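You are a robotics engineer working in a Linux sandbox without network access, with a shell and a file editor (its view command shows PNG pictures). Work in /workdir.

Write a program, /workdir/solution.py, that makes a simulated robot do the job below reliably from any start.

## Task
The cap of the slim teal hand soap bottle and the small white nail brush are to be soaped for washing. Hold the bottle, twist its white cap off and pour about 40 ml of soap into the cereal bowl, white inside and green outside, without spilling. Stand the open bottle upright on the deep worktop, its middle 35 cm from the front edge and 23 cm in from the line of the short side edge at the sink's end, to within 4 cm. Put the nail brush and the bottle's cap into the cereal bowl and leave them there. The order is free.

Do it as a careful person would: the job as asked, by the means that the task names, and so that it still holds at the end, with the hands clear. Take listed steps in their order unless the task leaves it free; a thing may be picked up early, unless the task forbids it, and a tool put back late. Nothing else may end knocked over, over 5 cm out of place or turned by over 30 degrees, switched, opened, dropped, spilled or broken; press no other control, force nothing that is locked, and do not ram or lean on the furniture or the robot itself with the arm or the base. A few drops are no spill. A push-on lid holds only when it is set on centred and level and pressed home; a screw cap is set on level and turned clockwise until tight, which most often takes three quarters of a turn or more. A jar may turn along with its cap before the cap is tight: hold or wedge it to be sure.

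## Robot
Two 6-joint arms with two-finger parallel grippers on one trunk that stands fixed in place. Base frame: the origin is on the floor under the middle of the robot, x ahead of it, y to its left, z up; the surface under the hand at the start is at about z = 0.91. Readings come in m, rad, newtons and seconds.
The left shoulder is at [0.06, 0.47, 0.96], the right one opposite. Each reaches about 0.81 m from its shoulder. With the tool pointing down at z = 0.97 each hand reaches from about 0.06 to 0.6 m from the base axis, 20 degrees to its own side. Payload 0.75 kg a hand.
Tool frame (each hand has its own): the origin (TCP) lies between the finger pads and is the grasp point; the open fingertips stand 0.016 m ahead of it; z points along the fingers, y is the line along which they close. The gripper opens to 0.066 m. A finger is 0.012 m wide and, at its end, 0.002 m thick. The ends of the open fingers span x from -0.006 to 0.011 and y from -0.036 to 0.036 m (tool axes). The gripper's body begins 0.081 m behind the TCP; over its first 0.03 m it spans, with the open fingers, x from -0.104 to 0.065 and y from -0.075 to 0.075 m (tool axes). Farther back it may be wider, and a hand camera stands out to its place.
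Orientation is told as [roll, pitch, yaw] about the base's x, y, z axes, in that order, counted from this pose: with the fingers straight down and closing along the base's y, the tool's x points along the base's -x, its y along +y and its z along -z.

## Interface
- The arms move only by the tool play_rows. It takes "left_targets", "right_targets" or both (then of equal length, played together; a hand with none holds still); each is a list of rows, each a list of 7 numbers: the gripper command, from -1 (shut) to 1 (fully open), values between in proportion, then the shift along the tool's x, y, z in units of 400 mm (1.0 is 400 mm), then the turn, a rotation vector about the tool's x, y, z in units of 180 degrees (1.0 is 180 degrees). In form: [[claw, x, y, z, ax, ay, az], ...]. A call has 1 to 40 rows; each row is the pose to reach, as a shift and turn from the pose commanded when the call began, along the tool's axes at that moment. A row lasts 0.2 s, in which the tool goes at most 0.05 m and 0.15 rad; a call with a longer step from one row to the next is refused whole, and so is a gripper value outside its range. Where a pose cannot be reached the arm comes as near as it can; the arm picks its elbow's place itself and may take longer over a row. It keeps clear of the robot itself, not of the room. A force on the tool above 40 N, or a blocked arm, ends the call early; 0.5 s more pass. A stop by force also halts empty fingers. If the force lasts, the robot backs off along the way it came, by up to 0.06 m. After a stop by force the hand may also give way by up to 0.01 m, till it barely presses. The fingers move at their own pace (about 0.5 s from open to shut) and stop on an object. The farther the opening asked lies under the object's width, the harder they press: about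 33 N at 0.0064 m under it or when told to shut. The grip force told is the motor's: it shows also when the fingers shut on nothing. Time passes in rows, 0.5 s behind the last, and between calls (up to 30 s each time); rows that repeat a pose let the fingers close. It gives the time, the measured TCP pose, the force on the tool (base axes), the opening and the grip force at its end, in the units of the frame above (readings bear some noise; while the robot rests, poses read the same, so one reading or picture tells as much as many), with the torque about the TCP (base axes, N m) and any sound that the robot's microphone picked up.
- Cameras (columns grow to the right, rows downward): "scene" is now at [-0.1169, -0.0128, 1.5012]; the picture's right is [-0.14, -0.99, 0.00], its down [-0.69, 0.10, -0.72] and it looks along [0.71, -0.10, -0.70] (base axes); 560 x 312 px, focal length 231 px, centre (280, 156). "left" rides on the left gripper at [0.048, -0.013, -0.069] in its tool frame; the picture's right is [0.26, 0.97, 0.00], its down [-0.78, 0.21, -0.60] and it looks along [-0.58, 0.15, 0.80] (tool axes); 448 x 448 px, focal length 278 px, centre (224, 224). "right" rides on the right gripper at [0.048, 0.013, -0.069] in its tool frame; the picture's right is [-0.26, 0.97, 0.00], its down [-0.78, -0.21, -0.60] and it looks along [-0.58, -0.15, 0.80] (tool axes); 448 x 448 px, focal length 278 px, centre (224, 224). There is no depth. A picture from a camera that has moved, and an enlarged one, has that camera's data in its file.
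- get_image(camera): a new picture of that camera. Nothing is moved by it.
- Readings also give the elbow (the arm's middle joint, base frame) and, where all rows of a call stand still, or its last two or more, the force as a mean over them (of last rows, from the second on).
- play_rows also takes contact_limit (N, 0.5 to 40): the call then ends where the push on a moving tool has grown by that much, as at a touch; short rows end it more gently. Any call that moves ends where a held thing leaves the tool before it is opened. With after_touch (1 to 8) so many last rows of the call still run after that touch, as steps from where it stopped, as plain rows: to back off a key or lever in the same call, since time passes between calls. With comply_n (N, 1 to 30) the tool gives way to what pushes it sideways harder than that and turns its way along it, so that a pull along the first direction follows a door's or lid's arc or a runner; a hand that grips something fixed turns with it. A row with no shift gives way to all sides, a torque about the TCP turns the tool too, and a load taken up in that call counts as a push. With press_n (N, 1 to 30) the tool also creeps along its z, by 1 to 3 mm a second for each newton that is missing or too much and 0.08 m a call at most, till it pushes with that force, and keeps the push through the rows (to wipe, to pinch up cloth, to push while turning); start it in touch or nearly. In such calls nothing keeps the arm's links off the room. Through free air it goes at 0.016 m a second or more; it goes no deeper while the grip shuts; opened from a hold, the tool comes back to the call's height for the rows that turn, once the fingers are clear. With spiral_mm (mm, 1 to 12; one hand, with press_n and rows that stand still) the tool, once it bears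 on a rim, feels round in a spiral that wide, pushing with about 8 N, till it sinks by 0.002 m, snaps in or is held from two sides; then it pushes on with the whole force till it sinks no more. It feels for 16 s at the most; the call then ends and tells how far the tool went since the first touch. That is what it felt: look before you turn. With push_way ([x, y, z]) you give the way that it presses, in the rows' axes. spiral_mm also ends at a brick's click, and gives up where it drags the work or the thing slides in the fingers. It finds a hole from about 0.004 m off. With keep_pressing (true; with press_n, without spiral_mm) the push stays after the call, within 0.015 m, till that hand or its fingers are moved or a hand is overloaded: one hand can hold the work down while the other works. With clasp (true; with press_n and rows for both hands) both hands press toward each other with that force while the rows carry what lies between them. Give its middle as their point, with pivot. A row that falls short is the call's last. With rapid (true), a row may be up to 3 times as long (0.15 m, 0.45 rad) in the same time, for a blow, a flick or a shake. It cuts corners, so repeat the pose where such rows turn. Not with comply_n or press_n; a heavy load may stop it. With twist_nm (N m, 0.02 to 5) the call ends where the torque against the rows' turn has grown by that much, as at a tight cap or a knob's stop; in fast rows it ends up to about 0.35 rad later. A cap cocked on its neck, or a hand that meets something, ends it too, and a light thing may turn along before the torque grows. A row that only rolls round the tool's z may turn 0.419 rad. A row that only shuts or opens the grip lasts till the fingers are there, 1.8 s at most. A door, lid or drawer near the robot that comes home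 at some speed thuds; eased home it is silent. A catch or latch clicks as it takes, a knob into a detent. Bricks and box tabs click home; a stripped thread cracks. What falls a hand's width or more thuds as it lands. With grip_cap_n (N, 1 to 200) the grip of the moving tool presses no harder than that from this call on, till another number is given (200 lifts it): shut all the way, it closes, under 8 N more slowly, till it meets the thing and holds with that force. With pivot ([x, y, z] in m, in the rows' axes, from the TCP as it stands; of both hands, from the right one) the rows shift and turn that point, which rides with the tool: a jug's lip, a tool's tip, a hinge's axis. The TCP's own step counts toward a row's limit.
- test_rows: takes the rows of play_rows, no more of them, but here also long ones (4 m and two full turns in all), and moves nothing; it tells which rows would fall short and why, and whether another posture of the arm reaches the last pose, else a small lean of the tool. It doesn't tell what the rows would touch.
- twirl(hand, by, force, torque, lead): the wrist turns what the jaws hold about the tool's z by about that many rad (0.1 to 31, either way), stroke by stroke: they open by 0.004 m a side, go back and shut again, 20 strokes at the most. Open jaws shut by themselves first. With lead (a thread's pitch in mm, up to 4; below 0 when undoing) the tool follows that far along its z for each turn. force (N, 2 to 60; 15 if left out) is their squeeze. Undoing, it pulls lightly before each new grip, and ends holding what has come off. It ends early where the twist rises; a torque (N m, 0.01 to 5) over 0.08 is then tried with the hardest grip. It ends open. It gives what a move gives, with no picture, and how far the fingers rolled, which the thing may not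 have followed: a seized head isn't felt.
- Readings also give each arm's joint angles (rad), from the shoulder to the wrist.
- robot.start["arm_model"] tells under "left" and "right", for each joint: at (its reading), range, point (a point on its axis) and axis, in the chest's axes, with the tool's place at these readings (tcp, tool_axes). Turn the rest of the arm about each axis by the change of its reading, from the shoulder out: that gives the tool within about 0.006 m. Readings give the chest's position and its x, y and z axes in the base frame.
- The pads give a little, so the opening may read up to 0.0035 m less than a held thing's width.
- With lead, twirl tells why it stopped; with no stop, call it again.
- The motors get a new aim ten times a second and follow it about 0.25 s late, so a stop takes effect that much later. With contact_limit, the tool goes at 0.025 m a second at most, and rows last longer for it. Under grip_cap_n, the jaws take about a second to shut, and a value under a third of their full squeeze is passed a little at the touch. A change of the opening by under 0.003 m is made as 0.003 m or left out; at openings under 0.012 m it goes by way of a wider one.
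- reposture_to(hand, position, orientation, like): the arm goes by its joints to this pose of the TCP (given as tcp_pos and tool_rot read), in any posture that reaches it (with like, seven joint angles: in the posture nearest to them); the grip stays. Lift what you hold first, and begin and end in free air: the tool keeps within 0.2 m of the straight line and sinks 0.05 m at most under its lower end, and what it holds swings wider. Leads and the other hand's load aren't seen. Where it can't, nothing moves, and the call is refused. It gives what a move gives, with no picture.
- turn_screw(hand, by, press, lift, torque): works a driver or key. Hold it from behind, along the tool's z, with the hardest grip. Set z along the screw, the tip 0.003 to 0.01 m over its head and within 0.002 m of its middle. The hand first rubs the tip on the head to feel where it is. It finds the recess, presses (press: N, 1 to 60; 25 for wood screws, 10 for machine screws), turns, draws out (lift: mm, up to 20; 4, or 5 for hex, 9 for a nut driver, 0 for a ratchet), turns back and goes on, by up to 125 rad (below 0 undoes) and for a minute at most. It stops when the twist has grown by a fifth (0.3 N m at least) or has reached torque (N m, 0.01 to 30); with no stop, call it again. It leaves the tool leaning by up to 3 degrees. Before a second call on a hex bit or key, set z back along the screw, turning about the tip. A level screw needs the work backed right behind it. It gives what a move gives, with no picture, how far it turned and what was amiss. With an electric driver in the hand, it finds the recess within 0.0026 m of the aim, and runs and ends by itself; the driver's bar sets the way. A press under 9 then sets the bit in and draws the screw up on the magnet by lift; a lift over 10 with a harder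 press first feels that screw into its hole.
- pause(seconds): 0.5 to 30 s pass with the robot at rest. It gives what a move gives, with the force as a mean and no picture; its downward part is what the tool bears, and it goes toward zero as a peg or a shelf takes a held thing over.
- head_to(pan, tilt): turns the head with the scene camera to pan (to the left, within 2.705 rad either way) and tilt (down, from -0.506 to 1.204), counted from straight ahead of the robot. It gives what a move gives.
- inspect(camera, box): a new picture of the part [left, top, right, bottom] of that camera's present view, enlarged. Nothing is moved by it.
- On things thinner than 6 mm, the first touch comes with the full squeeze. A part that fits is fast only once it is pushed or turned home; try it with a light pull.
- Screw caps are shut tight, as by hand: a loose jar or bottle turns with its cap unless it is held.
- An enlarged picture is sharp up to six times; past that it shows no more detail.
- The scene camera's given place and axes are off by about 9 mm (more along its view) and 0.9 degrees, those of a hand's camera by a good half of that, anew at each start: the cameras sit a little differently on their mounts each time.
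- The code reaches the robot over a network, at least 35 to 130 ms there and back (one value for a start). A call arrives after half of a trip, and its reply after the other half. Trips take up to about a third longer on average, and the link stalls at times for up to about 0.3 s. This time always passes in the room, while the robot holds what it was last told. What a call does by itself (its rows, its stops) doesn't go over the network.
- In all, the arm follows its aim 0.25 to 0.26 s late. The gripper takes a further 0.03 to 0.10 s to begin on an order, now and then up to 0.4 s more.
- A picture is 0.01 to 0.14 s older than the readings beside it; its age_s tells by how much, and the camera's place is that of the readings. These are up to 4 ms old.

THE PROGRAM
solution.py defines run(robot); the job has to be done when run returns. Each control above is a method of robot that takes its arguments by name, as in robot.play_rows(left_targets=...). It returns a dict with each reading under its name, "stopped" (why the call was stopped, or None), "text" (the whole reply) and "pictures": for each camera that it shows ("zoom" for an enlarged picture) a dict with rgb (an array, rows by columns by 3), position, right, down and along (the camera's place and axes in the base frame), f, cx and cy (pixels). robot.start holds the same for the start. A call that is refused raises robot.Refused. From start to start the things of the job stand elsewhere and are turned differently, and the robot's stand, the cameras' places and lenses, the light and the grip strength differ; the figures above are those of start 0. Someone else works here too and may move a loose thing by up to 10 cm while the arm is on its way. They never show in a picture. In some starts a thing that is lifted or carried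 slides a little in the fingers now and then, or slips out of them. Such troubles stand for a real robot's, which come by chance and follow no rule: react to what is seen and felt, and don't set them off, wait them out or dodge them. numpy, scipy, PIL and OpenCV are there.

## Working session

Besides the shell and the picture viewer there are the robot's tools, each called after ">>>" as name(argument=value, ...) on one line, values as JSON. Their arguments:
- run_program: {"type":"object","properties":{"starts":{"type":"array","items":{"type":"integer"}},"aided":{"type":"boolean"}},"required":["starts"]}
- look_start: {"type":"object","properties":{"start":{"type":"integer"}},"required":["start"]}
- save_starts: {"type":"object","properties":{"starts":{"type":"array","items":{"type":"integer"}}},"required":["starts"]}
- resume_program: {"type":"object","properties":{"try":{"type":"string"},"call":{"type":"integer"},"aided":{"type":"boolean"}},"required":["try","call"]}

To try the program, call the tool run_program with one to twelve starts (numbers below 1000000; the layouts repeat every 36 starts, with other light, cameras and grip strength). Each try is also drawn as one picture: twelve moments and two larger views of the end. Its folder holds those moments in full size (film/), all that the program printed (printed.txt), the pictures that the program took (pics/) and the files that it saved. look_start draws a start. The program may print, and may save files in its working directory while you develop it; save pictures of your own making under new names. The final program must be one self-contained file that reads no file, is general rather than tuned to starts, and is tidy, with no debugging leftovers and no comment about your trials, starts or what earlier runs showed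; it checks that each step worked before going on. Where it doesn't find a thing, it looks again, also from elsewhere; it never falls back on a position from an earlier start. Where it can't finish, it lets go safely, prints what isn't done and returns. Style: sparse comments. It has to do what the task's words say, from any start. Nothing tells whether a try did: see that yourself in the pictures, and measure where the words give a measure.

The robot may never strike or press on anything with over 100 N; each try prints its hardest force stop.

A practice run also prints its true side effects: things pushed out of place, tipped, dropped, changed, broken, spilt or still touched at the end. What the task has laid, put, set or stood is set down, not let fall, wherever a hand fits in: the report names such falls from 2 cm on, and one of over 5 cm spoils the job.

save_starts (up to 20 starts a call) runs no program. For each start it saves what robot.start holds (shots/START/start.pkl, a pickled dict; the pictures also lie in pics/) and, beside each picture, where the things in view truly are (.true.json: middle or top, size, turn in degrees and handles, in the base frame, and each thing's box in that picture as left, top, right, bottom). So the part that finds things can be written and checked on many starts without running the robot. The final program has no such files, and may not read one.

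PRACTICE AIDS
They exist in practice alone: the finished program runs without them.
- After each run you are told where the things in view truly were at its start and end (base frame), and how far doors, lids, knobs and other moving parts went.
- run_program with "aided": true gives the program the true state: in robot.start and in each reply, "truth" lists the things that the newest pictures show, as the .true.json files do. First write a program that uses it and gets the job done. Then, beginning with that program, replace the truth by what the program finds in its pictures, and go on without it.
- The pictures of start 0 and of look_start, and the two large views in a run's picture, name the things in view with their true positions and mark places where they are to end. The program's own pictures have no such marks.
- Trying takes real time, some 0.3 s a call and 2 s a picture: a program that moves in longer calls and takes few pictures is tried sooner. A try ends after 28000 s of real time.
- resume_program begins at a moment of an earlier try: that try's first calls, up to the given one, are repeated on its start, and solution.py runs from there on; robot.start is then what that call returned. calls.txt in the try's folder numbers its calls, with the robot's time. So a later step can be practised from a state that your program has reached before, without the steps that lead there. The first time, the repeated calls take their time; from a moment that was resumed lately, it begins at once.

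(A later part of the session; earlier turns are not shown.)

```bash
cd /workdir && cat src/b_arm.py src/c_cam.py src/d_cal.py
```

```text
# ---------------------------------------------------------------- moving

JOINT_FRICTION = np.array([0.003, 0.0145, 0.0075, 0.004, 0.004, 0.004])


def joint_sag(q):
    return np.array([0, 0.012 + 0.018 * np.sin(q[1] + ELBOW_OFFSET), 0.012, 0, 0.001, 0])


class Arm:
    """One arm: where it is, where it is meant to be, and the lead that its soft joints need."""

    def __init__(self, hand, state):
        self.hand, self.state = hand, state
        self.zero = np.zeros(6)
        self.grip = 1.0
        self.resume_from_reading()

    def resume_from_reading(self):
        self.command, self.aim = self.reading(), self.joints()
        self.lean, self.trim = np.zeros(6), np.zeros(6)
        self.in_step = False

    def reading(self):
        R = Rotation.from_euler("xyz", self.state[self.hand + "_tool_rot"]).as_matrix()
        return Pose(self.state[self.hand + "_tcp_pos"], R @ TOOL_DOWN)

    def joints(self):
        return np.delete(np.array(self.state[self.hand + "_joint angles"], float), 2) + self.zero

    def error(self):
        """Takes poses as the motors read them to where they truly are."""
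        q = self.joints()
        return tool_at(self.hand, q) * tool_at(self.hand, q - self.zero).inv()

    def pose(self):
        return self.error() * self.reading()

    def aimed(self):
        return tool_at(self.hand, self.aim)

    def width(self):
        return self.state[self.hand + "_width"]

    def led(self, q):
        motor = q - self.zero - joint_sag(q) + JOINT_FRICTION * self.lean + self.trim
        return tool_at(self.hand, np.clip(motor, JOINT_LOW + 0.005, JOINT_HIGH - 0.005))

    def commands(self, joint_path):
        out = [self.command]
        for q in joint_path:
            self.lean = np.clip(self.lean + (q - self.aim) / 0.002, -1, 1)
            self.trim *= np.exp(-np.abs(q - self.aim) / 0.3)
            self.aim = np.array(q)
            out.append(self.led(q))
        return through(out, 0.048, 0.144)[1:]

    def rows(self, poses):
        steps = self.command.inv() * poses
        return np.column_stack([np.full(len(steps.p), self.grip), steps.p / 0.4, rot_vector(steps.R) / np.pi]).tolist()


class Body:
    """The robot's controls, in true base coordinates."""

    def __init__(self, robot):
        self.robot = robot
        self.state = dict(robot.start)
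        self.arms = {h: Arm(h, self.state) for h in HANDS}

    def call(self, control, **arguments):
        try:
            reply = getattr(self.robot, control)(**arguments)
        except self.robot.Refused as refusal:
            raise Trouble(f"{control} was refused: {refusal}") from refusal
        self.state.update(reply)
        return reply

    def check(self, hand, reply):
        why = reply["stopped"] or ("out of reach" if "out of reach" in reply["text"] else None)
        if why:
            self.arms[hand].resume_from_reading()
            raise Trouble(f"the {hand} arm stopped short ({why})")

    def play(self, hand, joint_path):
        arm = self.arms[hand]
        poses = arm.commands(joint_path)
        for i in range(0, len(poses.p), 40):
            part = poses[i:i + 40]
            self.check(hand, self.call("play_rows", **{hand + "_targets": arm.rows(part)}))
            arm.command = part[-1]

    def move(self, hand, *poses, step=0.012, angle=0.08, pivot=np.zeros(3)):
        arm = self.arms[hand]
        path = track(hand, through([arm.aimed(), *poses], step, angle, pivot), arm.aim[4], 0.0)
        if path is None:
            raise Trouble(f"the {hand} arm can't follow its path")
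        self.play(hand, path[1:])

    def reposture(self, hand, q):
        """Goes joint by joint, which also brings the commanded pose in step with the robot's."""
        arm = self.arms[hand]
        arm.lean, arm.trim = ramp(q - arm.aim, -0.01, 0.01) * 2 - 1, np.zeros(6)
        pose = arm.led(q)
        reply = self.call("reposture_to", hand=hand, position=pose.p.tolist(),
                          orientation=Rotation.from_matrix(pose.R @ TOOL_DOWN).as_euler("xyz").tolist(),
                          like=np.insert(q - arm.zero, 2, 0.0).tolist())
        arm.command, arm.aim, arm.in_step = pose, np.array(q), True
        self.check(hand, reply)

    def settle(self, hand, tolerance=0.0015, tries=3):
        """Takes up what lag is left, joint by joint."""
        arm = self.arms[hand]
        for _ in range(tries):
            now, goal = arm.pose(), arm.aimed()
            if np.linalg.norm(goal.p - now.p) < tolerance and np.linalg.norm(rot_vector(goal.R @ now.R.T)) < 0.012:
                return
            lag = wrap(arm.aim - solve_arm(hand, now, arm.aim[4]))
            lag[np.abs(lag) < 0.0012] = 0
            arm.trim = np.clip(arm.trim + lag * np.where(lag * arm.lean > 0, 0.9, 0.5), -0.04, 0.04)
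            arm.lean = np.where(lag == 0, arm.lean, np.sign(lag))
            self.play(hand, [arm.aim])

    def set_grip(self, hand, width):
        arm = self.arms[hand]
        arm.grip = float(np.clip(2 * width / FULL_OPENING - 1, -1, 1))
        self.call("play_rows", **{hand + "_targets": [[arm.grip, 0, 0, 0, 0, 0, 0]] * 2})
        return arm.width()


# ---------------------------------------------------------------- pictures

def blur(image, sigma):
    return cv2.GaussianBlur(np.asarray(image, np.float32), (0, 0), sigma)


def sample(image, uv):
    uv = np.asarray(uv, np.float32)
    flat = uv.reshape(-1, 2)
    n = len(flat)
    grid = np.resize(flat, ((n + 1023) // 1024, 1024, 2))
    out = cv2.remap(image, grid, None, cv2.INTER_LINEAR, borderMode=cv2.BORDER_REPLICATE)
    return out.reshape(-1, *image.shape[2:])[:n].reshape(uv.shape[:-1] + image.shape[2:])


def simplex_search(cost, start, steps, calls=400):
    start, steps = np.asarray(start, float), np.asarray(steps, float)
    corners = np.vstack([np.zeros(len(start)), np.eye(len(start))])
    fit = minimize(lambda x: cost(start + x * steps), corners[0], method="Nelder-Mead",
                   options={"initial_simplex": corners, "xatol": 0.02, "fatol": 1e9, "maxfev": calls})
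    return start + fit.x * steps


class View:
    """A picture and the pose of its camera (axes: right, down, along)."""

    def __init__(self, picture):
        self.rgb = np.asarray(picture["rgb"], np.float32)
        self.f = float(picture["f"])
        self.centre = np.array([picture["cx"], picture["cy"]], float) - 0.5
        U, _, Vt = np.linalg.svd(np.array([picture["right"], picture["down"], picture["along"]], float).T)
        self.pose = Pose(picture["position"], U @ Vt)
        self.size = np.array(self.rgb.shape[1::-1])

    def grade(self, tint):
        """Colour classes, from 0 to 1, judged against the worktop's own colour."""
        c = np.log(blur(self.rgb, 0.7) + 4) - np.log(np.float32(tint) + 4)
        self.light, self.red, self.blue = c[..., 1], c[..., 0] - c[..., 1], c[..., 2] - c[..., 1]
        self.lit = ramp(self.light, -1.1, -0.7)
        self.pale = ramp(self.blue, 0.02, 0.15) * self.lit
        self.teal = ramp(-self.red, 0.09, 0.33) * self.pale
        self.white = self.pale * ramp(self.light + self.red, -0.7, 0.2) * (1 - self.teal)
        self.green = ramp(-self.red, 0.15, 0.4) * (1 - ramp(self.blue, 0.04, 0.14))
        self.bare = ramp(np.abs(self.blue), 0.11, 0.05) * ramp(np.abs(self.red), 0.18, 0.1) * self.lit
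        return self

    def project(self, points):
        c = (np.asarray(points, float) - self.pose.p) @ self.pose.R
        return self.centre + self.f * c[..., :2] / np.maximum(c[..., 2:], 1e-3)

    def rays(self, pixels):
        d = (np.asarray(pixels, float) - self.centre) / self.f
        return np.concatenate([d, np.ones_like(d[..., :1])], -1) @ self.pose.R.T

    def on_level(self, pixels, z):
        d = self.rays(pixels)
        return self.pose.p + d * (z - self.pose.p[2]) / np.minimum(d[..., 2:], -1e-3)

    def shows(self, points, margin=0):
        uv = self.project(points)
        return np.all((uv >= margin) & (uv <= self.size - 1 - margin), -1)

    def pixels_per_metre(self, point):
        return self.f / max((point - self.pose.p) @ self.pose.R[:, 2], 0.02)

    def read(self, image, points):
        return sample(image, self.project(points)) * self.shows(points)

    def mask(self, parts):
        """The pixels that convex parts cover."""
        out = np.zeros(self.rgb.shape[:2], np.uint8)
        for part in parts:
            hull = cv2.convexHull(np.float32(np.clip(self.project(part), -2000, 2000)))
            cv2.fillConvexPoly(out, np.int32(hull * 16), 255, cv2.LINE_8, 4)
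        return out

    def outline(self, parts, spacing):
        """Points on the silhouette of convex parts, as weights of their corners, and outward normals."""
        corners = np.vstack(parts)
        uv = self.project(corners)
        rows, normals, first = [], [], 0
        for part in parts:
            loop = first + cv2.convexHull(np.float32(uv[first:first + len(part)]), returnPoints=False).ravel()
            weights, normal = spread(uv, np.append(loop, loop[0]), spacing)
            rows.append(weights)
            normals.append(normal)
            first += len(part)
        rows, normals = np.vstack(rows), np.vstack(normals)
        outer = sample(self.mask(parts), rows @ uv + 2.5 * normals) < 128
        return rows[outer], normals[outer]


def spread(uv, chain, spacing):
    step = np.diff(uv[chain], axis=0)
    length = np.linalg.norm(step, axis=1) + 1e-9
    run = np.append(0, np.cumsum(length))
    n = int(np.clip(run[-1] / spacing, 6, 200))
    at = (np.arange(n) + 0.5) * run[-1] / n
    k = np.searchsorted(run, at) - 1
    share = (at - run[k]) / length[k]
    weights = np.zeros((n, len(uv)))
    weights[np.arange(n), chain[k]] += 1 - share
    weights[np.arange(n), chain[k + 1]] += share
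    return weights, np.stack([step[k, 1], -step[k, 0]], 1) / length[k, None]


def snap(sights, model, start, slack, reaches=(8, 5, 3, 2), outline=None):
    """Fits model(x), a list of convex parts, to where each view's evidence falls off.

    Returns x and the share of the outline that lies on such an edge.
    """
    start, slack = np.asarray(start, float), np.asarray(slack, float)
    x, share = start.copy(), 0.0
    for reach in reaches:
        parts = model(x)
        corners = np.vstack(parts)
        nudged = [np.vstack(model(x + d)) for d in np.diag(slack * 0.01)]
        slopes, offsets, strengths = [], [], []
        for view, evidence in sights:
            weights, normal = (outline or view.outline)(parts, 3.0)
            uv = weights @ view.project(corners)
            inside = np.all((uv > 2) & (uv < view.size - 3), 1)
            weights, normal, uv = weights[inside], normal[inside], uv[inside]
            if len(uv) < 6:
                continue
            t = np.arange(-reach - 1.5, reach + 1.6, 0.5)
            profile = sample(evidence, uv[:, None] + t[:, None] * normal[:, None])
            fall, t = profile[:, :-6] - profile[:, 6:], t[3:-3]
            best = np.argmax(fall * (1 - 0.4 * (t / reach) ** 2), 1)
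            strength = np.maximum(fall[np.arange(len(best)), best], 0)
            near = np.maximum(fall - 0.6 * strength[:, None], 0) * (np.abs(t - t[best][:, None]) <= 2) + 1e-9
            offsets.append((near * t).sum(1) / near.sum(1))
            strengths.append(ramp(strength, 0.08, 0.35))
            slopes.append(np.stack([((weights @ view.project(c) - uv) * normal).sum(1) * 100 for c in nudged], 1))
        if not offsets:
            return x, 0.0
        A, b, strength = np.vstack(slopes), np.concatenate(offsets), np.concatenate(strengths)
        step = np.zeros(len(x))
        for width in (reach, reach / 2, reach / 3, reach / 3):
            w = 0.3 * strength / (1 + ((b - A @ step) / max(width, 0.8)) ** 2) ** 2
            step = np.linalg.solve(A.T @ (A * w[:, None]) + np.eye(len(x)), A.T @ (w * b) - (x - start) / slack)
        x = x + step * slack
        share = float(np.mean(strength * (np.abs(b - A @ step) < 1.5)))
    return x, share


def room_rotation(views, reach):
    """The turn, in base axes, that makes the straight lines in the views plumb, level and square."""
    normals, middles, lengths = [], [], []
    for view in views:
        grey = np.log(blur(view.rgb.mean(2), 0.6) + 12)
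        grey = np.clip(128 + 220 * (grey - blur(grey, 12)), 0, 255).astype(np.uint8)
        found = cv2.createLineSegmentDetector().detect(cv2.resize(grey, None, fx=2, fy=2,
                                                                  interpolation=cv2.INTER_CUBIC))[0]
        if found is None:
            continue
        ends = (found.reshape(-1, 2, 2) - 0.5) / 2
        length = np.linalg.norm(ends[:, 0] - ends[:, 1], axis=1)
        rays = view.rays(ends[length > 12])
        normals.append(np.cross(rays[:, 0], rays[:, 1]))
        middles.append(rays.sum(1))
        lengths.append(length[length > 12])
    if not normals:
        return None
    n, m, length = np.vstack(normals), np.vstack(middles), np.concatenate(lengths)
    n /= np.linalg.norm(n, axis=1)[:, None]
    m /= np.linalg.norm(m, axis=1)[:, None]
    noise = 0.0015 + 0.25 / length ** 1.1

    def misfit(w):
        R = turn_vector(w)
        slant = (n @ R.T) / np.sqrt(1.02 - (m @ R.T) ** 2)
        return np.abs(slant).min(1)

    def cost(w, slack):
        return -np.sum(np.sqrt(length) / (1 + (misfit(w) / (noise + slack)) ** 2))

    steps = np.linspace(-reach, reach, 7)
    starts = sorted(([a, b, c] for a in steps for b in steps for c in steps), key=lambda w: cost(w, reach / 6))
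    fits = []
    for w in starts[:4]:
        for slack in (reach / 10, 0.0):
            w = simplex_search(lambda x: cost(x, slack), w, [reach / 10] * 3)
        fits.append(w)
    w = min(fits, key=lambda x: cost(x, 0.0))
    if np.sum(misfit(w) < noise) < 15 or np.abs(w).max() > 1.3 * reach:
        return None
    return turn_vector(w)


FINGER_EDGE = np.array([[-0.0087, 0.0346, -0.006], [-0.0015, 0.0327, 0.016], [0.0083, 0.0327, 0.016],
                        [0.0083, 0.0342, 0.016], [0.0122, 0.0459, -0.006]])


def fit_mount(views, tool):
    """How far a hand's camera sits from its told place, in its own axes, by the open fingers in its views."""
    greys = [blur(v.rgb.mean(2), 0.7) for v in views]
    dark = np.mean([ramp(g / np.percentile(g, 80), 0.7, 0.2) for g in greys], 0)
    view = views[0]
    edges = [tool.apply(FINGER_EDGE), tool.apply(FINGER_EDGE[::-1] * [1, -1, 1])]

    def model(x):
        return [(view.pose * Pose(x[:3], turn_vector(x[3:])).inv() * view.pose.inv()).apply(e) for e in edges]

    def outline(parts, spacing):
        pieces = [spread(view.project(np.vstack(parts)), np.arange(5) + k, spacing) for k in (0, 5)]
        return np.vstack([p[0] for p in pieces]), np.vstack([p[1] for p in pieces])

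    x, share = snap([(view, dark)], model, np.zeros(6), [0.005] * 6, (40, 24, 12, 6, 3, 2), outline)
    return x[:3] if share > 0.6 else np.zeros(3)


def fit_joint_zeros(hand, shots):
    """Joint offsets and the camera's turn on its mount, by the room's lines in (joint readings, view) pairs."""
    shots = [(q, view.pose.R, room_rotation([view], 0.16)) for q, view in shots]

    def misfit(x):
        out = [x[:6] / [0.03, 0.01, 0.01, 0.04, 0.03, 0.06], x[6:] / 0.008]
        for q, camera, seen in shots:
            if seen is not None:
                error = tool_at(hand, q + x[:6]).R @ tool_at(hand, q).R.T
                out.append(rot_vector(error @ camera @ turn_vector(x[6:]) @ (seen @ camera).T) / 0.004)
        return np.concatenate(out)

    x = least_squares(misfit, np.zeros(9), loss="soft_l1").x
    return x[:6], turn_vector(x[6:])
```

```bash
cd /workdir && cat src/x_util.py dev.py t14.py e7.py; cat lay.py; ls runs
```

```text
def truth(A, name):
    for t in A.state.get('truth', []):
        if t['name'] == name: return t
def proj(p, P):
    d=np.array(P)-p['position']; z=d@p['along']
    return p['cx']+p['f']*(d@p['right'])/z, p['cy']+p['f']*(d@p['down'])/z
def zoom(A, P, k=4):
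    p=A.scene; u,v=proj(p,P); w,h=280/k,156/k
    r=A.note(A.robot.inspect(camera='scene',box=[float(u-w),float(v-h),float(u+w),float(v+h)]))
def say(A, tag, h=None):
    s=tag+' t=%.1f'%A.state['time_s']
    for h in ([h] if h else HANDS):
        P=A.pose(h); c=A.command[h]
        s+=f"\n  {h} p{np.round(P.p,4)} err{np.round((P.p-c.p)*1000,1)} rot{np.round(np.degrees(rot_vector(P.R@c.R.T)),1)} w{A.width(h)} g{A.state[h+'_grip_force']} F{A.force(h)} M{A.state[h+'_moment']} q{np.round(A.joints(h),2)}"
    for n in ('hand soap bottle','lid'):
        t=truth(A,n)
        if t: s+=f"\n  {n} {t['centre']} {t['yaw']} {t['tilt']} {({k:v for k,v in t.items() if k not in ('name','centre','yaw','tilt','size','foot_top_z')})}"
    print(s)
import cv2,json,glob,pickle,numpy as np
def load(f):
    j=json.load(open(f[:-4]+'.json')); p={k:(np.array(v,float) if isinstance(v,list) else v) for k,v in j.items()}
    p['rgb']=cv2.imread(f)[:,:,::-1].copy(); return p
def proj(p,P):
    d=np.asarray(P,float)-p['position']; z=d@p['along']
    return np.stack([p['cx']+p['f']*(d@p['right'])/z, p['cy']+p['f']*(d@p['down'])/z],-1)
def ray(p,uv):
    uv=np.asarray(uv,float); return p['along']+((uv[...,:1]-p['cx'])*p['right']+(uv[...,1:]-p['cy'])*p['down'])/p['f']
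def onz(p,uv,z):
    d=ray(p,uv); return p['position']+d*((z-p['position'][2])/d[...,2:])
def circ(c,r,n=200):
    a=np.linspace(0,2*np.pi,n); return np.array(c)+r*np.stack([np.cos(a),np.sin(a),0*a],1)
def draw(im,uv,k,col):
    cv2.polylines(im,[np.round((uv*k-0.5)*8).astype(np.int32)],False,col,1,cv2.LINE_AA,3)
import pickle,glob
for f in ('a_kin','c_cam','d_cal'): exec(open(f'src/{f}.py').read())
np.set_printoptions(suppress=True,linewidth=170,precision=1)
def mk(d):
    v=View.__new__(View); v.__dict__.update(d); v.pose=Pose(*v.pose); return v
D=[(r,T,{k:mk(d) for k,d in V.items()}) for r,T,V in pickle.load(open('sc.pkl','rb'))]
def oval(a,b,z,p=2.0,n=24):
    t=np.arange(n)*2*np.pi/n; c,s=np.cos(t),np.sin(t)
    return np.stack([a*np.sign(c)*np.abs(c)**(2/p),b*np.sign(s)*np.abs(s)**(2/p),np.full(n,z)],1)
Z=[0.0,0.008,0.05,0.10,0.132,0.146]
def body(m):
    R=[oval(m[i],m[6+i],Z[i],m[12] if i<5 else 2.2) for i in range(6)]
    return [np.vstack(R[:3]),np.vstack(R[2:4]),np.vstack(R[3:5]),np.vstack(R[4:]),np.vstack([oval(.0135,.0135,.15),oval(.0135,.0135,.165)])]
m=np.array([.026,.03,.027,.023,.026,.014,.013,.0165,.0155,.014,.015,.013,3.0])
def place(x): return Pose([x[0],x[1],.91+x[3]],turn(UP,x[2]))
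for it in range(4):
    ms=[];ims=[]
    for r,T,V in D:
        v=V['hand soap bottle']; t=T['hand soap bottle']; x0=[*t['centre'][:2],np.radians(t['yaw']),0]; e=.7*v.pale+.3*v.teal
        x,s=snap([(v,e)],lambda x:[place(x).apply(p) for p in body(m)],x0,[.02,.02,.002,.008],(20,10,5,3,2))
        ms.append(snap([(v,e)],lambda mm:[place(x).apply(p) for p in body(mm)],m,[.001]*12+[.3],(4,3,2))[0])
        x2,s2=snap([(v,e)],lambda x:[place(x).apply(p) for p in body(m)],x,[.02,.02,.3,.008],(5,3,2))
        if it==3:
            print(r,t['yaw'],(x-x0)*1000,round(s,2),'yaw err',np.degrees(x2[2]-x0[2]).round(1))
            P=[place(x).apply(p) for p in body(m)]; w,n=v.outline(P,3); uv=w@v.project(np.vstack(P))
            o=cv2.resize(v.rgb[:,190:370,::-1].astype(np.uint8),None,fx=2,fy=2,interpolation=2)
            for p in uv: cv2.circle(o,tuple(np.int32((p-[190,0]+.5)*2)),1,(0,0,255),-1)
            ims.append(o)
    m=m+(np.mean(ms,0)-m)*1.6; print(m*1000)
cv2.imwrite('v/a.png',np.vstack([np.hstack(ims[i:i+5]) for i in (0,5)]))
def run(robot):
    B=Body(robot)
    h='right'; a=B.arms[h]
    A=np.array([0.3,-0.45,1.95,0.0,0.45,1.2]); C=np.array([0.2,-0.3,2.2,-0.9,-0.6,0.8])
    for k,off in enumerate((0.003,0.01,0.03)):
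        B.reposture(h,A)
        poses=[arm_points(h,q)[2].shifted([0,-off,0]) for q in np.linspace(A,C,20)[1:]]
        t=B.state['time_s']
        r=B.call('play_rows',right_targets=a.rows(poses))
        print(off,round(r['time_s']-t,1),np.round(a.joints()-C,3),r['stopped'],[l for l in r['text'].split('\n') if not l.startswith(('left_','right_','chest','head','time'))],[k for k in r if not k.startswith(('left','right'))])
        a.resume_from_reading()
import json,pickle,numpy as np,cv2
L={}
allth={}
for i in range(36):
    th={}; al=[]
    for c in ('scene','left','right'):
        for t in json.load(open(f'shots/{i}/pics/000_{c}.true.json'))['things']:
            th.setdefault(t['name'],t); al.append(t)
    if 'deep worktop' in th: top=np.array(th['deep worktop']['top'][:2])
    else: top=np.array([0.64,0.52])
    cor=top-[0.39,0.65]
    L[i]=dict(corner=cor,bottle=th['hand soap bottle']['centre'][:2],byaw=th['hand soap bottle']['yaw'],bowl=th['cereal bowl']['centre'][:2],brush=th['nail brush']['centre'][:2],nyaw=th['nail brush']['yaw'])
    for t in al:
        if 'size' in t and 'centre' in t and t['name'] not in ('hand soap bottle','cereal bowl','nail brush','lid'):
            allth[(t['name'],tuple(np.round(np.array(t['centre'][:2])-cor,2)))]=t
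pickle.dump(L,open('layouts.pkl','wb'))
for k,t in sorted(allth.items()): print(k[0],[float(a) for a in k[1]],t['size'],t['yaw'])
S=1400
im=np.full((900,1300,3),255,np.uint8)
P=lambda p:(int(1100-p[1]*S),int(830-p[0]*S))
cv2.line(im,P((0,0)),P((0,0.8)),(0,0,0));cv2.line(im,P((0,0)),P((0.2,0)),(0,0,0))
def box(c,s,yaw,col):
    a=np.radians(yaw);u=np.array([np.cos(a),np.sin(a)]);v=np.array([-u[1],u[0]])
    cv2.polylines(im,[np.array([P(c+u*s[0]/2*i+v*s[1]/2*j) for i,j in((1,1),(1,-1),(-1,-1),(-1,1))])],True,col)
for k,t in allth.items(): box(np.array(k[1]),t['size'],t['yaw'],(128,128,128)); cv2.putText(im,k[0],P(k[1]),0,0.4,(0,0,0))
for i,l in L.items():
    c=l['corner']
    box(l['bottle']-c,(0.06,0.033),l['byaw'],(200,150,0)); cv2.putText(im,str(i),P(l['bottle']-c),0,0.4,(200,150,0))
    box(l['brush']-c,(0.072,0.028),l['nyaw'],(0,0,200)); cv2.putText(im,str(i),P(l['brush']-c),0,0.4,(0,0,200))
    cv2.circle(im,P(l['bowl']-c),int(0.075*S),(0,180,0)); cv2.putText(im,str(i),P(l['bowl']-c),0,0.4,(0,120,0))
    b=np.array(l['bottle']);w=np.array(l['bowl']);n=np.array(l['brush']);g=c+[0.35,0.23]
    d=lambda p:(round(float(np.hypot(*(p-[0.06,0.47]))),2),round(float(np.hypot(*(p-[0.06,-0.47]))),2))
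    az=lambda p,s:np.degrees(np.arctan2(p[1]-s,p[0]-0.06))
    rel=lambda s:int((l['byaw']-az(b,s)+90)%180-90)
    print(i,np.round(c,2),'bottle',d(b),'relyaw',rel(0.47),rel(-0.47),'bowl',d(w),'brush',d(n),'goal',d(g),'b-w %.2f b-n %.2f w-n %.2f g-w %.2f g-n %.2f'%tuple(np.linalg.norm(x) for x in (b-w,b-n,w-n,g-w,g-n)))
cv2.drawMarker(im,P((0.35,0.23)),(255,0,255))
cv2.imwrite('v/a.png',im)
003_start5
004_start0
005_start0
006_start0
007_start0
008_start0
009_start0
010_start24
010_start7
011_start10
011_start13
011_start19
011_start28
012_start0
012_start11
012_start14
012_start21
012_start26
012_start3
013_start3
014_start14
```

View /workdir/start0/pics/000_scene.png

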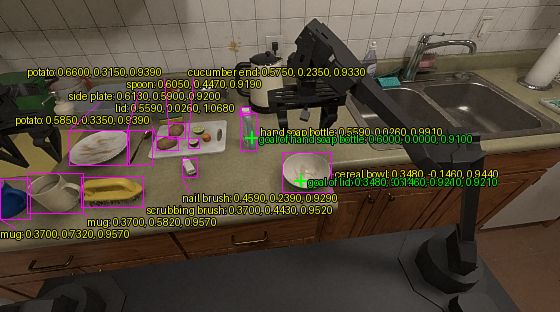

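```bash
cd /workdir && python3 lay.py; cat e6.py; echo ------; cat e5.py; echo -----; cat e4.py
```

```text
carrot top [0.35, 0.42] [0.033, 0.033, 0.024] -90.0
cucumber end [0.32, 0.46] [0.038, 0.038, 0.025] -90.0
cucumber end [0.33, 0.46] [0.038, 0.038, 0.025] -90.0
cucumber end [0.33, 0.47] [0.038, 0.038, 0.025] -90.0
mug [0.12, 0.81] [0.116, 0.078, 0.095] -90.0
mug [0.12, 0.96] [0.116, 0.078, 0.095] -90.0
potato [0.34, 0.56] [0.076, 0.052, 0.036] -70.0
potato [0.34, 0.57] [0.076, 0.052, 0.036] -70.0
potato [0.41, 0.55] [0.076, 0.052, 0.036] -20.0
scrubbing brush [0.12, 0.67] [0.163, 0.063, 0.084] -90.0
side plate [0.36, 0.82] [0.2, 0.197, 0.02] -90.0
spoon [0.36, 0.68] [0.189, 0.039, 0.018] -10.0
squeezed lime half [0.4, 0.46] [0.047, 0.047, 0.023] -90.0
tumbler [0.12, 1.13] [0.08, 0.078, 0.092] -90.0
0 [ 0.25 -0.23] bottle (0.67, 0.7) relyaw 71 -14 bowl (0.68, 0.43) brush (0.46, 0.81) goal (0.72, 0.72) b-w 0.27 b-n 0.24 w-n 0.40 g-w 0.29 g-n 0.28
1 [ 0.25 -0.23] bottle (0.62, 0.72) relyaw 62 -26 bowl (0.69, 0.45) brush (0.48, 0.64) goal (0.72, 0.72) b-w 0.27 b-n 0.18 w-n 0.24 g-w 0.27 g-n 0.26
2 [ 0.25 -0.13] bottle (0.57, 0.79) relyaw -8 85 bowl (0.73, 0.65) brush (0.42, 0.7) goal (0.65, 0.79) b-w 0.22 b-n 0.19 w-n 0.31 g-w 0.16 g-n 0.26
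3 [ 0.25 -0.23] bottle (0.74, 0.6) relyaw 53 -35 bowl (0.6, 0.57) brush (0.62, 0.74) goal (0.72, 0.72) b-w 0.15 b-n 0.19 w-n 0.17 g-w 0.19 g-n 0.10
4 [ 0.25 -0.38] bottle (0.75, 0.58) relyaw 54 -35 bowl (0.73, 0.4) brush (0.59, 0.54) goal (0.82, 0.63) b-w 0.18 b-n 0.17 w-n 0.17 g-w 0.25 g-n 0.26
5 [ 0.3  -0.38] bottle (0.83, 0.62) relyaw 63 -15 bowl (0.83, 0.45) brush (0.59, 0.68) goal (0.86, 0.67) b-w 0.17 b-n 0.25 w-n 0.32 g-w 0.22 g-n 0.27
6 [ 0.25 -0.33] bottle (0.7, 0.67) relyaw 45 -41 bowl (0.78, 0.42) brush (0.43, 0.71) goal (0.79, 0.65) b-w 0.26 b-n 0.27 w-n 0.41 g-w 0.24 g-n 0.35
7 [ 0.3  -0.28] bottle (0.72, 0.72) relyaw -10 87 bowl (0.69, 0.49) brush (0.48, 0.69) goal (0.79, 0.72) b-w 0.23 b-n 0.24 w-n 0.26 g-w 0.26 g-n 0.31
8 [ 0.25 -0.13] bottle (0.58, 0.8) relyaw 63 -20 bowl (0.56, 0.53) brush (0.41, 0.72) goal (0.65, 0.79) b-w 0.28 b-n 0.21 w-n 0.20 g-w 0.29 g-n 0.26
9 [ 0.25 -0.23] bottle (0.63, 0.7) relyaw 76 -12 bowl (0.66, 0.46) brush (0.5, 0.71) goal (0.72, 0.72) b-w 0.24 b-n 0.13 w-n 0.27 g-w 0.27 g-n 0.22
10 [ 0.25 -0.13] bottle (0.57, 0.81) relyaw -68 28 bowl (0.53, 0.6) brush (0.37, 0.86) goal (0.65, 0.79) b-w 0.22 b-n 0.22 w-n 0.28 g-w 0.23 g-n 0.30
11 [ 0.3  -0.28] bottle (0.74, 0.64) relyaw -27 67 bowl (0.89, 0.63) brush (0.49, 0.82) goal (0.79, 0.72) b-w 0.16 b-n 0.31 w-n 0.46 g-w 0.16 g-n 0.32
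12 [ 0.3  -0.28] bottle (0.69, 0.72) relyaw -18 77 bowl (0.69, 0.51) brush (0.47, 0.73) goal (0.79, 0.72) b-w 0.20 b-n 0.22 w-n 0.28 g-w 0.23 g-n 0.32
13 [ 0.3  -0.33] bottle (0.77, 0.67) relyaw -38 60 bowl (0.77, 0.45) brush (0.6, 0.65) goal (0.82, 0.7) b-w 0.22 b-n 0.17 w-n 0.25 g-w 0.25 g-n 0.22
14 [ 0.3  -0.18] bottle (0.64, 0.74) relyaw 45 -40 bowl (0.66, 0.48) brush (0.65, 0.82) goal (0.72, 0.79) b-w 0.26 b-n 0.08 w-n 0.34 g-w 0.32 g-n 0.08
15 [ 0.25 -0.33] bottle (0.72, 0.61) relyaw 49 -39 bowl (0.82, 0.46) brush (0.6, 0.55) goal (0.79, 0.65) b-w 0.18 b-n 0.15 w-n 0.23 g-w 0.20 g-n 0.22
16 [ 0.3  -0.28] bottle (0.74, 0.68) relyaw 87 4 bowl (0.71, 0.49) brush (0.45, 0.69) goal (0.79, 0.72) b-w 0.19 b-n 0.29 w-n 0.29 g-w 0.24 g-n 0.34
17 [ 0.25 -0.33] bottle (0.75, 0.63) relyaw 40 -44 bowl (0.68, 0.47) brush (0.5, 0.67) goal (0.79, 0.65) b-w 0.18 b-n 0.25 w-n 0.23 g-w 0.22 g-n 0.29
18 [ 0.25 -0.23] bottle (0.61, 0.7) relyaw -47 41 bowl (0.72, 0.47) brush (0.51, 0.77) goal (0.72, 0.72) b-w 0.24 b-n 0.11 w-n 0.33 g-w 0.24 g-n 0.21
19 [ 0.25 -0.23] bottle (0.62, 0.72) relyaw 3 -85 bowl (0.73, 0.51) brush (0.44, 0.77) goal (0.72, 0.72) b-w 0.23 b-n 0.18 w-n 0.36 g-w 0.21 g-n 0.28
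20 [ 0.25 -0.23] bottle (0.73, 0.64) relyaw 89 2 bowl (0.69, 0.42) brush (0.39, 0.78) goal (0.72, 0.72) b-w 0.23 b-n 0.36 w-n 0.41 g-w 0.30 g-n 0.33
21 [ 0.25 -0.03] bottle (0.56, 0.8) relyaw 48 -36 bowl (0.5, 0.65) brush (0.49, 0.84) goal (0.6, 0.86) b-w 0.18 b-n 0.09 w-n 0.19 g-w 0.24 g-n 0.12
22 [ 0.25 -0.33] bottle (0.71, 0.6) relyaw -43 45 bowl (0.73, 0.41) brush (0.55, 0.63) goal (0.79, 0.65) b-w 0.20 b-n 0.17 w-n 0.26 g-w 0.26 g-n 0.24
23 [ 0.25 -0.13] bottle (0.58, 0.74) relyaw -34 55 bowl (0.7, 0.62) brush (0.35, 0.84) goal (0.65, 0.79) b-w 0.17 b-n 0.25 w-n 0.40 g-w 0.18 g-n 0.31
24 [ 0.3  -0.38] bottle (0.84, 0.61) relyaw -71 29 bowl (0.8, 0.42) brush (0.59, 0.52) goal (0.86, 0.67) b-w 0.19 b-n 0.28 w-n 0.21 g-w 0.25 g-n 0.31
25 [ 0.25 -0.13] bottle (0.58, 0.78) relyaw 41 -44 bowl (0.5, 0.63) brush (0.36, 0.82) goal (0.65, 0.79) b-w 0.18 b-n 0.22 w-n 0.21 g-w 0.23 g-n 0.29
26 [ 0.3  -0.08] bottle (0.59, 0.84) relyaw 69 -10 bowl (0.71, 0.71) brush (0.43, 0.82) goal (0.67, 0.86) b-w 0.19 b-n 0.16 w-n 0.30 g-w 0.16 g-n 0.24
27 [ 0.25 -0.23] bottle (0.62, 0.7) relyaw 34 -56 bowl (0.64, 0.5) brush (0.48, 0.78) goal (0.72, 0.72) b-w 0.19 b-n 0.16 w-n 0.29 g-w 0.23 g-n 0.25
28 [ 0.3  -0.08] bottle (0.57, 0.84) relyaw -64 34 bowl (0.58, 0.59) brush (0.4, 0.82) goal (0.67, 0.86) b-w 0.26 b-n 0.17 w-n 0.27 g-w 0.29 g-n 0.27
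29 [ 0.3  -0.28] bottle (0.7, 0.71) relyaw -7 89 bowl (0.76, 0.52) brush (0.48, 0.7) goal (0.79, 0.72) b-w 0.19 b-n 0.22 w-n 0.31 g-w 0.20 g-n 0.31
30 [ 0.3  -0.28] bottle (0.72, 0.72) relyaw -66 31 bowl (0.87, 0.6) brush (0.53, 0.65) goal (0.79, 0.72) b-w 0.22 b-n 0.20 w-n 0.34 g-w 0.17 g-n 0.26
31 [ 0.25 -0.33] bottle (0.75, 0.61) relyaw -68 25 bowl (0.72, 0.42) brush (0.45, 0.73) goal (0.79, 0.65) b-w 0.20 b-n 0.31 w-n 0.35 g-w 0.25 g-n 0.34
32 [ 0.25 -0.33] bottle (0.79, 0.57) relyaw 79 -6 bowl (0.73, 0.42) brush (0.63, 0.6) goal (0.79, 0.65) b-w 0.16 b-n 0.16 w-n 0.19 g-w 0.24 g-n 0.17
33 [ 0.25 -0.33] bottle (0.76, 0.62) relyaw 63 -21 bowl (0.72, 0.41) brush (0.51, 0.64) goal (0.79, 0.65) b-w 0.22 b-n 0.25 w-n 0.27 g-w 0.26 g-n 0.28
34 [ 0.25 -0.13] bottle (0.59, 0.73) relyaw -6 83 bowl (0.68, 0.65) brush (0.34, 0.78) goal (0.65, 0.79) b-w 0.13 b-n 0.25 w-n 0.36 g-w 0.15 g-n 0.32
35 [ 0.25 -0.13] bottle (0.57, 0.8) relyaw 25 -58 bowl (0.61, 0.61) brush (0.36, 0.81) goal (0.65, 0.79) b-w 0.19 b-n 0.21 w-n 0.29 g-w 0.18 g-n 0.29
import pickle
SIGHTS=[[0.0,-0.5,1.75,0,1.6,0],[0.15,-0.35,1.85,0.9,0.9,-0.6],[0.3,-0.45,1.95,0.0,0.45,1.2],[0.2,-0.3,2.2,-0.9,-0.6,0.8],[0.0,-0.5,2.3,0.0,-0.5,-0.5]]
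def run(robot):
    B=Body(robot); out={'cal':[]}
    T={t['name']:t for t in robot.start['truth']}
    for q in SIGHTS+[SIGHTS[0]]:
        q=np.array(q)
        s=B.play({h:np.linspace(B.arms[h].aim,q,int(np.abs(q-B.arms[h].aim).max()/0.09)+2)[1:] for h in HANDS})
        print(s,[np.round(B.arms[h].joints()-q,3) for h in HANDS])
        for h in HANDS:
            r=B.call('get_image',camera=h); out['cal'].append((h,B.arms[h].joints(),r['pictures'][h],r['truth']))
    B.call('head_to',pan=0.0,tilt=0.75)
    r=B.call('get_image',camera='scene'); S=View(r['pictures']['scene'])
    T.update({t['name']:t for t in r['truth']})
    def z(P,k):
        u,v=S.project(P); r=B.call('inspect',camera='scene',box=[float(x) for x in (u-280/k,v-156/k,u+280/k,v+156/k)])
        return r['pictures']['zoom']
    out['scene']=r['pictures']['scene']; out['wide']=z([0.48,T['deep worktop']['top'][1]-0.4,0.93],2.1)
    for n in ('hand soap bottle','cereal bowl','nail brush'): out[n]=z(T[n]['centre'],5)
    out['T']=T; out['hull']=[]
    if abs(T['hand soap bottle']['centre'][1]-0.026)<1e-4:
        rng=np.random.default_rng(1); h='left'; a=B.arms[h]
        out['bg']=z([0.3,0.15,1.17],2.0)
        for k in range(36):
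            while True:
                P=Pose([0,0,0],tool_axes(rng.uniform(-1.9,0.6),rng.uniform(-0.2,1.6))@turn(UP,rng.uniform(-3,3)))
                P=P.shifted(np.array([0.3,0.15,1.22])+0.07*P.R[:,2])
                qs=[q for q in solve_arm(h,P) if joint_margin(q)>0.1]
                if not qs: continue
                q=min(qs,key=lambda q:np.abs(q-a.aim).sum())
                path=np.linspace(a.aim,q,int(np.abs(q-a.aim).max()/0.09)+2)[1:]
                if min(arm_points(h,x)[2].p[2] for x in path)>1.12 and (k==0 or len(path)<20): break
            s=B.play({h:path})
            if s: print(k,s)
            out['hull'].append((a.joints(),z([0.3,0.15,1.17],2.0)))
    pickle.dump(out,open('log.pkl','wb'))
------
import pickle
def run(robot):
    B=Body(robot); rng=np.random.default_rng(2); log=[]
    T={t['name']:t for t in robot.start['truth']}
    park={h:Pose([0.25,0.5*SIDE[h],1.16],tool_axes(0,1.4)) for h in HANDS}
    for h in HANDS: B.move(h,park[h])
    B.call('head_to',pan=0.0,tilt=0.75)
    r=B.call('get_image',camera='scene'); S=View(r['pictures']['scene'])
    T.update({t['name']:t for t in r['truth']})
    def z(P,k):
        u,v=S.project(P); r=B.call('inspect',camera='scene',box=[float(x) for x in (u-280/k,v-156/k,u+280/k,v+156/k)])
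        return r['pictures']['zoom']
    shots={'scene':r['pictures']['scene'],'wide':z([0.48,T['deep worktop']['top'][1]-0.4,0.93],2.1)}
    for n in ('hand soap bottle','cereal bowl','nail brush'): shots[n]=z(T[n]['centre'],5)
    errs=[]
    for h in HANDS:
        a=B.arms[h]
        for k in range(9):
            while True:
                P=Pose([rng.uniform(.28,.5),SIDE[h]*rng.uniform(-.05,.3),rng.uniform(1.14,1.2)],tool_axes(-SIDE[h]*rng.uniform(-0.2,1.3),rng.uniform(0.2,1.5)))
                P=Pose(P.p,P.R@turn(UP,rng.normal(0,0.4)))
                q=follow_joints(h,a.aim,between(a.aimed(),P))
                if q is not None and min(joint_margin(x) for x in q)>0.1 and q[:,2].min()>0.5: break
            s=B.move(h,P)
            if s: print(s)
            e=a.pose().p-P.p; B.settle(h); errs.append(np.r_[e,a.pose().p-P.p])
            r=B.call('get_image',camera=h)
            log.append((h,a.joints(),a.reading().p,a.reading().R,r['pictures'][h],r['truth']))
        B.reposture(h,solve_arm(h,park[h])[0])
    print('rms err after move / settle',np.round(1000*np.sqrt(np.mean(np.square(errs),0)),1),np.round(1000*np.abs(errs).max(0),1))
    pickle.dump((T,shots,log),open('log.pkl','wb'))
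-----
import pickle
def run(robot):
    A=Arms(robot); rng=np.random.default_rng(1); log=[]
    for h in HANDS: A.reposture(h,Pose([0.33,0.3*SIDE[h],1.15],tool_axes(-0.5*SIDE[h],1.0)))
    def rec(tag):
        log.append((tag,A.state['time_s'],{h:(A.command[h].p,A.command[h].R,A.joints(h),A.force(h),A.state[h+'_moment']) for h in HANDS}))
    rec('s')
    for k in range(36):
        paths={}
        for h in HANDS:
            while True:
                c=A.command[h]
                if k%3==0:
                    P=Pose([rng.uniform(.28,.58),SIDE[h]*rng.uniform(.12,.4),rng.uniform(1.12,1.22)],tool_axes(-SIDE[h]*rng.uniform(0,1),rng.uniform(0.2,1.5)))
                else: P=c.shifted(rng.normal(0,0.02,3))
                if P.p[2]<1.1 or SIDE[h]*P.p[1]<0.11 or P.p[0]>.6: continue
                path=between(c,P,0.03 if k%3==0 else 0.01,0.12); q=follow_joints(h,A.joints(h),path)
                if q is not None and min(joint_margin(x) for x in q)>0.12 and np.abs(q[:,4]).min()>0.2 and q[:,2].min()>0.5: break
            paths[h]=path
        s=A.play(paths); rec('m')
        if s: print(s)
        if k%3==2:
            A.note(robot.pause(seconds=1)); rec('p'); A.note(robot.pause(seconds=6)); rec('p')
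    pickle.dump(log,open('log.pkl','wb'))
```

View /workdir/v/a.png

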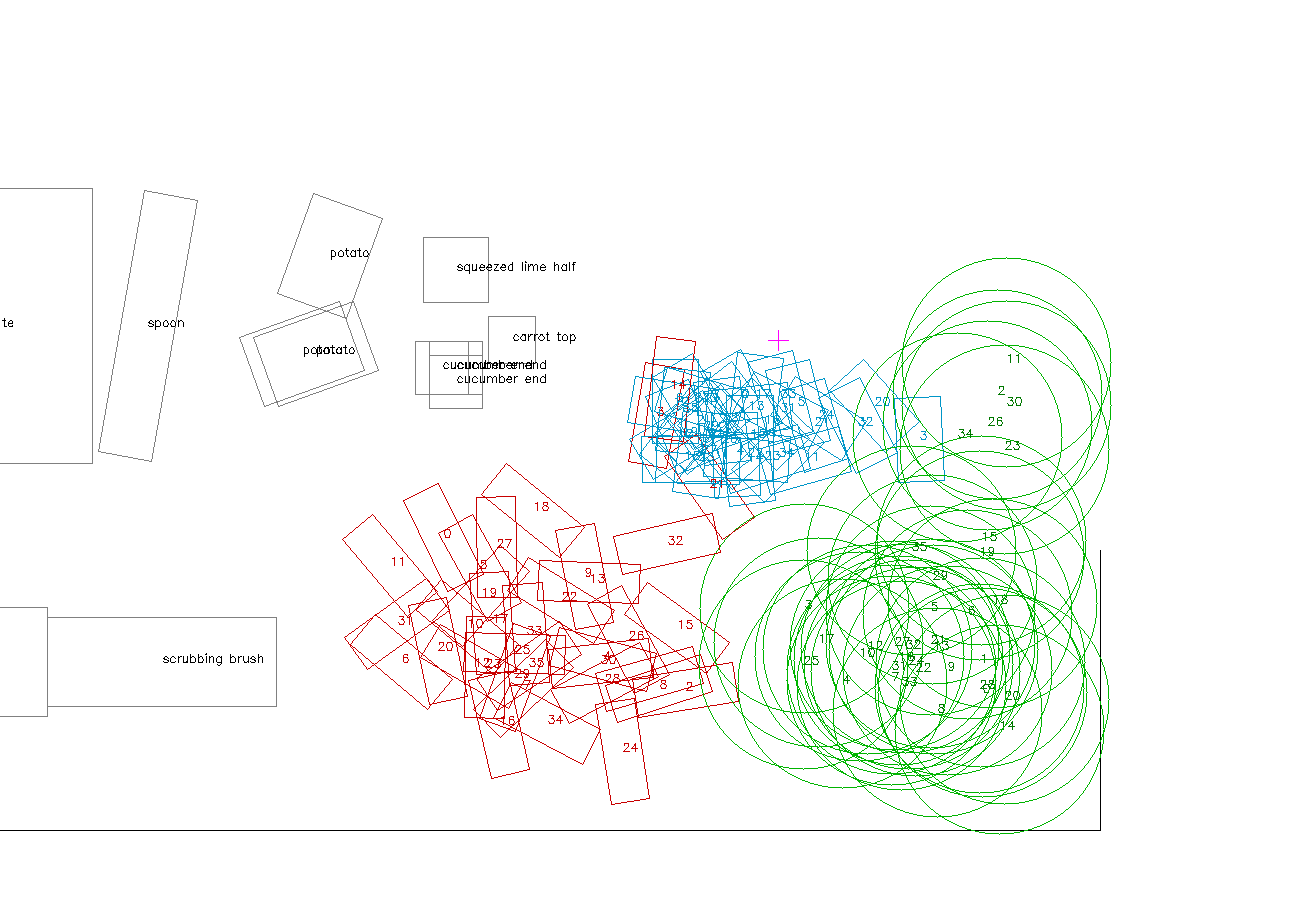

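```bash
cd /workdir && cat e3.py; ls runs/009_start0 runs/009_start0/pics | head -80; tail -30 runs/009_start0/printed.txt
```

```text
def run(robot):
    robot.start=robot.pause(seconds=0.5)
    A=Arms(robot); A.grip['right']=-1; A.grip['left']=-1
    A.scene=A.note(robot.get_image(camera='scene'))['pictures']['scene']
    W=np.array([0.348,-0.146,0.978])
    lipB=np.array([0,0,0.08])
    G=A.pose('right'); 
    yaw=np.radians(35); R0=tool_axes(yaw,0.35); lip=R0.T@lipB
    side=heading(yaw+np.pi/2)
    def at(d):
        t=np.radians(d); h=0.085+0.12*max(np.cos(t),0)
        R=turn(heading(yaw),-t)@R0
        return Pose(W-0.005*side+[0,0,h]-R@lip,R).shifted([0,0,0.015])
    away=Pose([0.40,-0.27,1.13],R0)
    A.move('right',G.shifted([0,0,0.14]),away)
    A.move('left',Pose([0.33,0.1,1.13],tool_axes(np.radians(-60),1.2)))
    A.move('left',Pose([0.30,-0.01,1.13],tool_axes(np.radians(-45),0.75)))
    def rec(tag):
        A.note(robot.pause(seconds=4))
        zoom(A,W+[0,0,-0.03],6); robot.get_image(camera='left'); robot.get_image(camera='right'); zoom(A,np.array(truth(A,'hand soap bottle')['centre']),4)
        b=truth(A,'hand soap bottle');print(tag,A.state['time_s'],b['centre'],b['yaw'],b['tilt'])
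    rec('init')
    for d in (87,90,93,96,100,110):
        A.move('right',at(0),at(25),at(50),at(70)); A.move('right',at(d),angle=0.04)
        for k in range(4):
            zoom(A,W+[0,0,0.03],4); A.note(robot.pause(seconds=0.7*2**k))
        robot.get_image(camera='right')
        b=truth(A,'hand soap bottle');print(d,A.state['time_s'],b['centre'],b['tilt'])
        A.move('right',at(70),at(50),at(25),at(0),away)
        rec('after')
runs/009_start0:
calls.txt
film
film.png
pics
printed.txt
solution.py

runs/009_start0/pics:
130_zoom.json
130_zoom.png
133_scene.json
133_scene.png
139_zoom.json
139_zoom.png
140_left.json
140_left.png
141_right.json
141_right.png
143_zoom.json
143_zoom.png
146_zoom.json
146_zoom.png
149_zoom.json
149_zoom.png
151_zoom.json
151_zoom.png
153_zoom.json
153_zoom.png
156_right.json
156_right.png
160_zoom.json
160_zoom.png
161_left.json
161_left.png
162_right.json
162_right.png
163_zoom.json
163_zoom.png
166_zoom.json
166_zoom.png
169_zoom.json
169_zoom.png
171_zoom.json
171_zoom.png
173_zoom.json
173_zoom.png
176_right.json
176_right.png
179_zoom.json
179_zoom.png
180_left.json
180_left.png
182_right.json
182_right.png
183_zoom.json
183_zoom.png
186_zoom.json
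186_zoom.png
188_zoom.json
188_zoom.png
191_zoom.json
191_zoom.png
193_zoom.json
193_zoom.png
195_right.json
195_right.png
199_zoom.json
199_zoom.png
200_left.json
200_left.png
201_right.json
201_right.png
202_zoom.json
202_zoom.png
206_zoom.json
206_zoom.png
208_zoom.json
208_zoom.png
210_zoom.json
init 131.4 [0.399, -0.273, 1.11] -145.0 1
87 152.2 [0.402, -0.231, 1.082] 86
after 161.7 [0.398, -0.273, 1.102] -145.0 1
90 182.5 [0.406, -0.238, 1.081] 89
after 191.9 [0.399, -0.273, 1.103] -145.0 1
93 213.1 [0.406, -0.238, 1.086] 92
after 222.8 [0.398, -0.273, 1.102] -145.0 1
96 244.4 [0.405, -0.239, 1.091] 95
after 254.1 [0.397, -0.274, 1.102] -145.0 1
100 276.3 [0.404, -0.24, 1.099] 99
after 286.1 [0.395, -0.275, 1.101] -144.0 1
110 308.8 [0.398, -0.244, 1.118] 109
after 318.9 [0.391, -0.278, 1.098] -145.0 4
```

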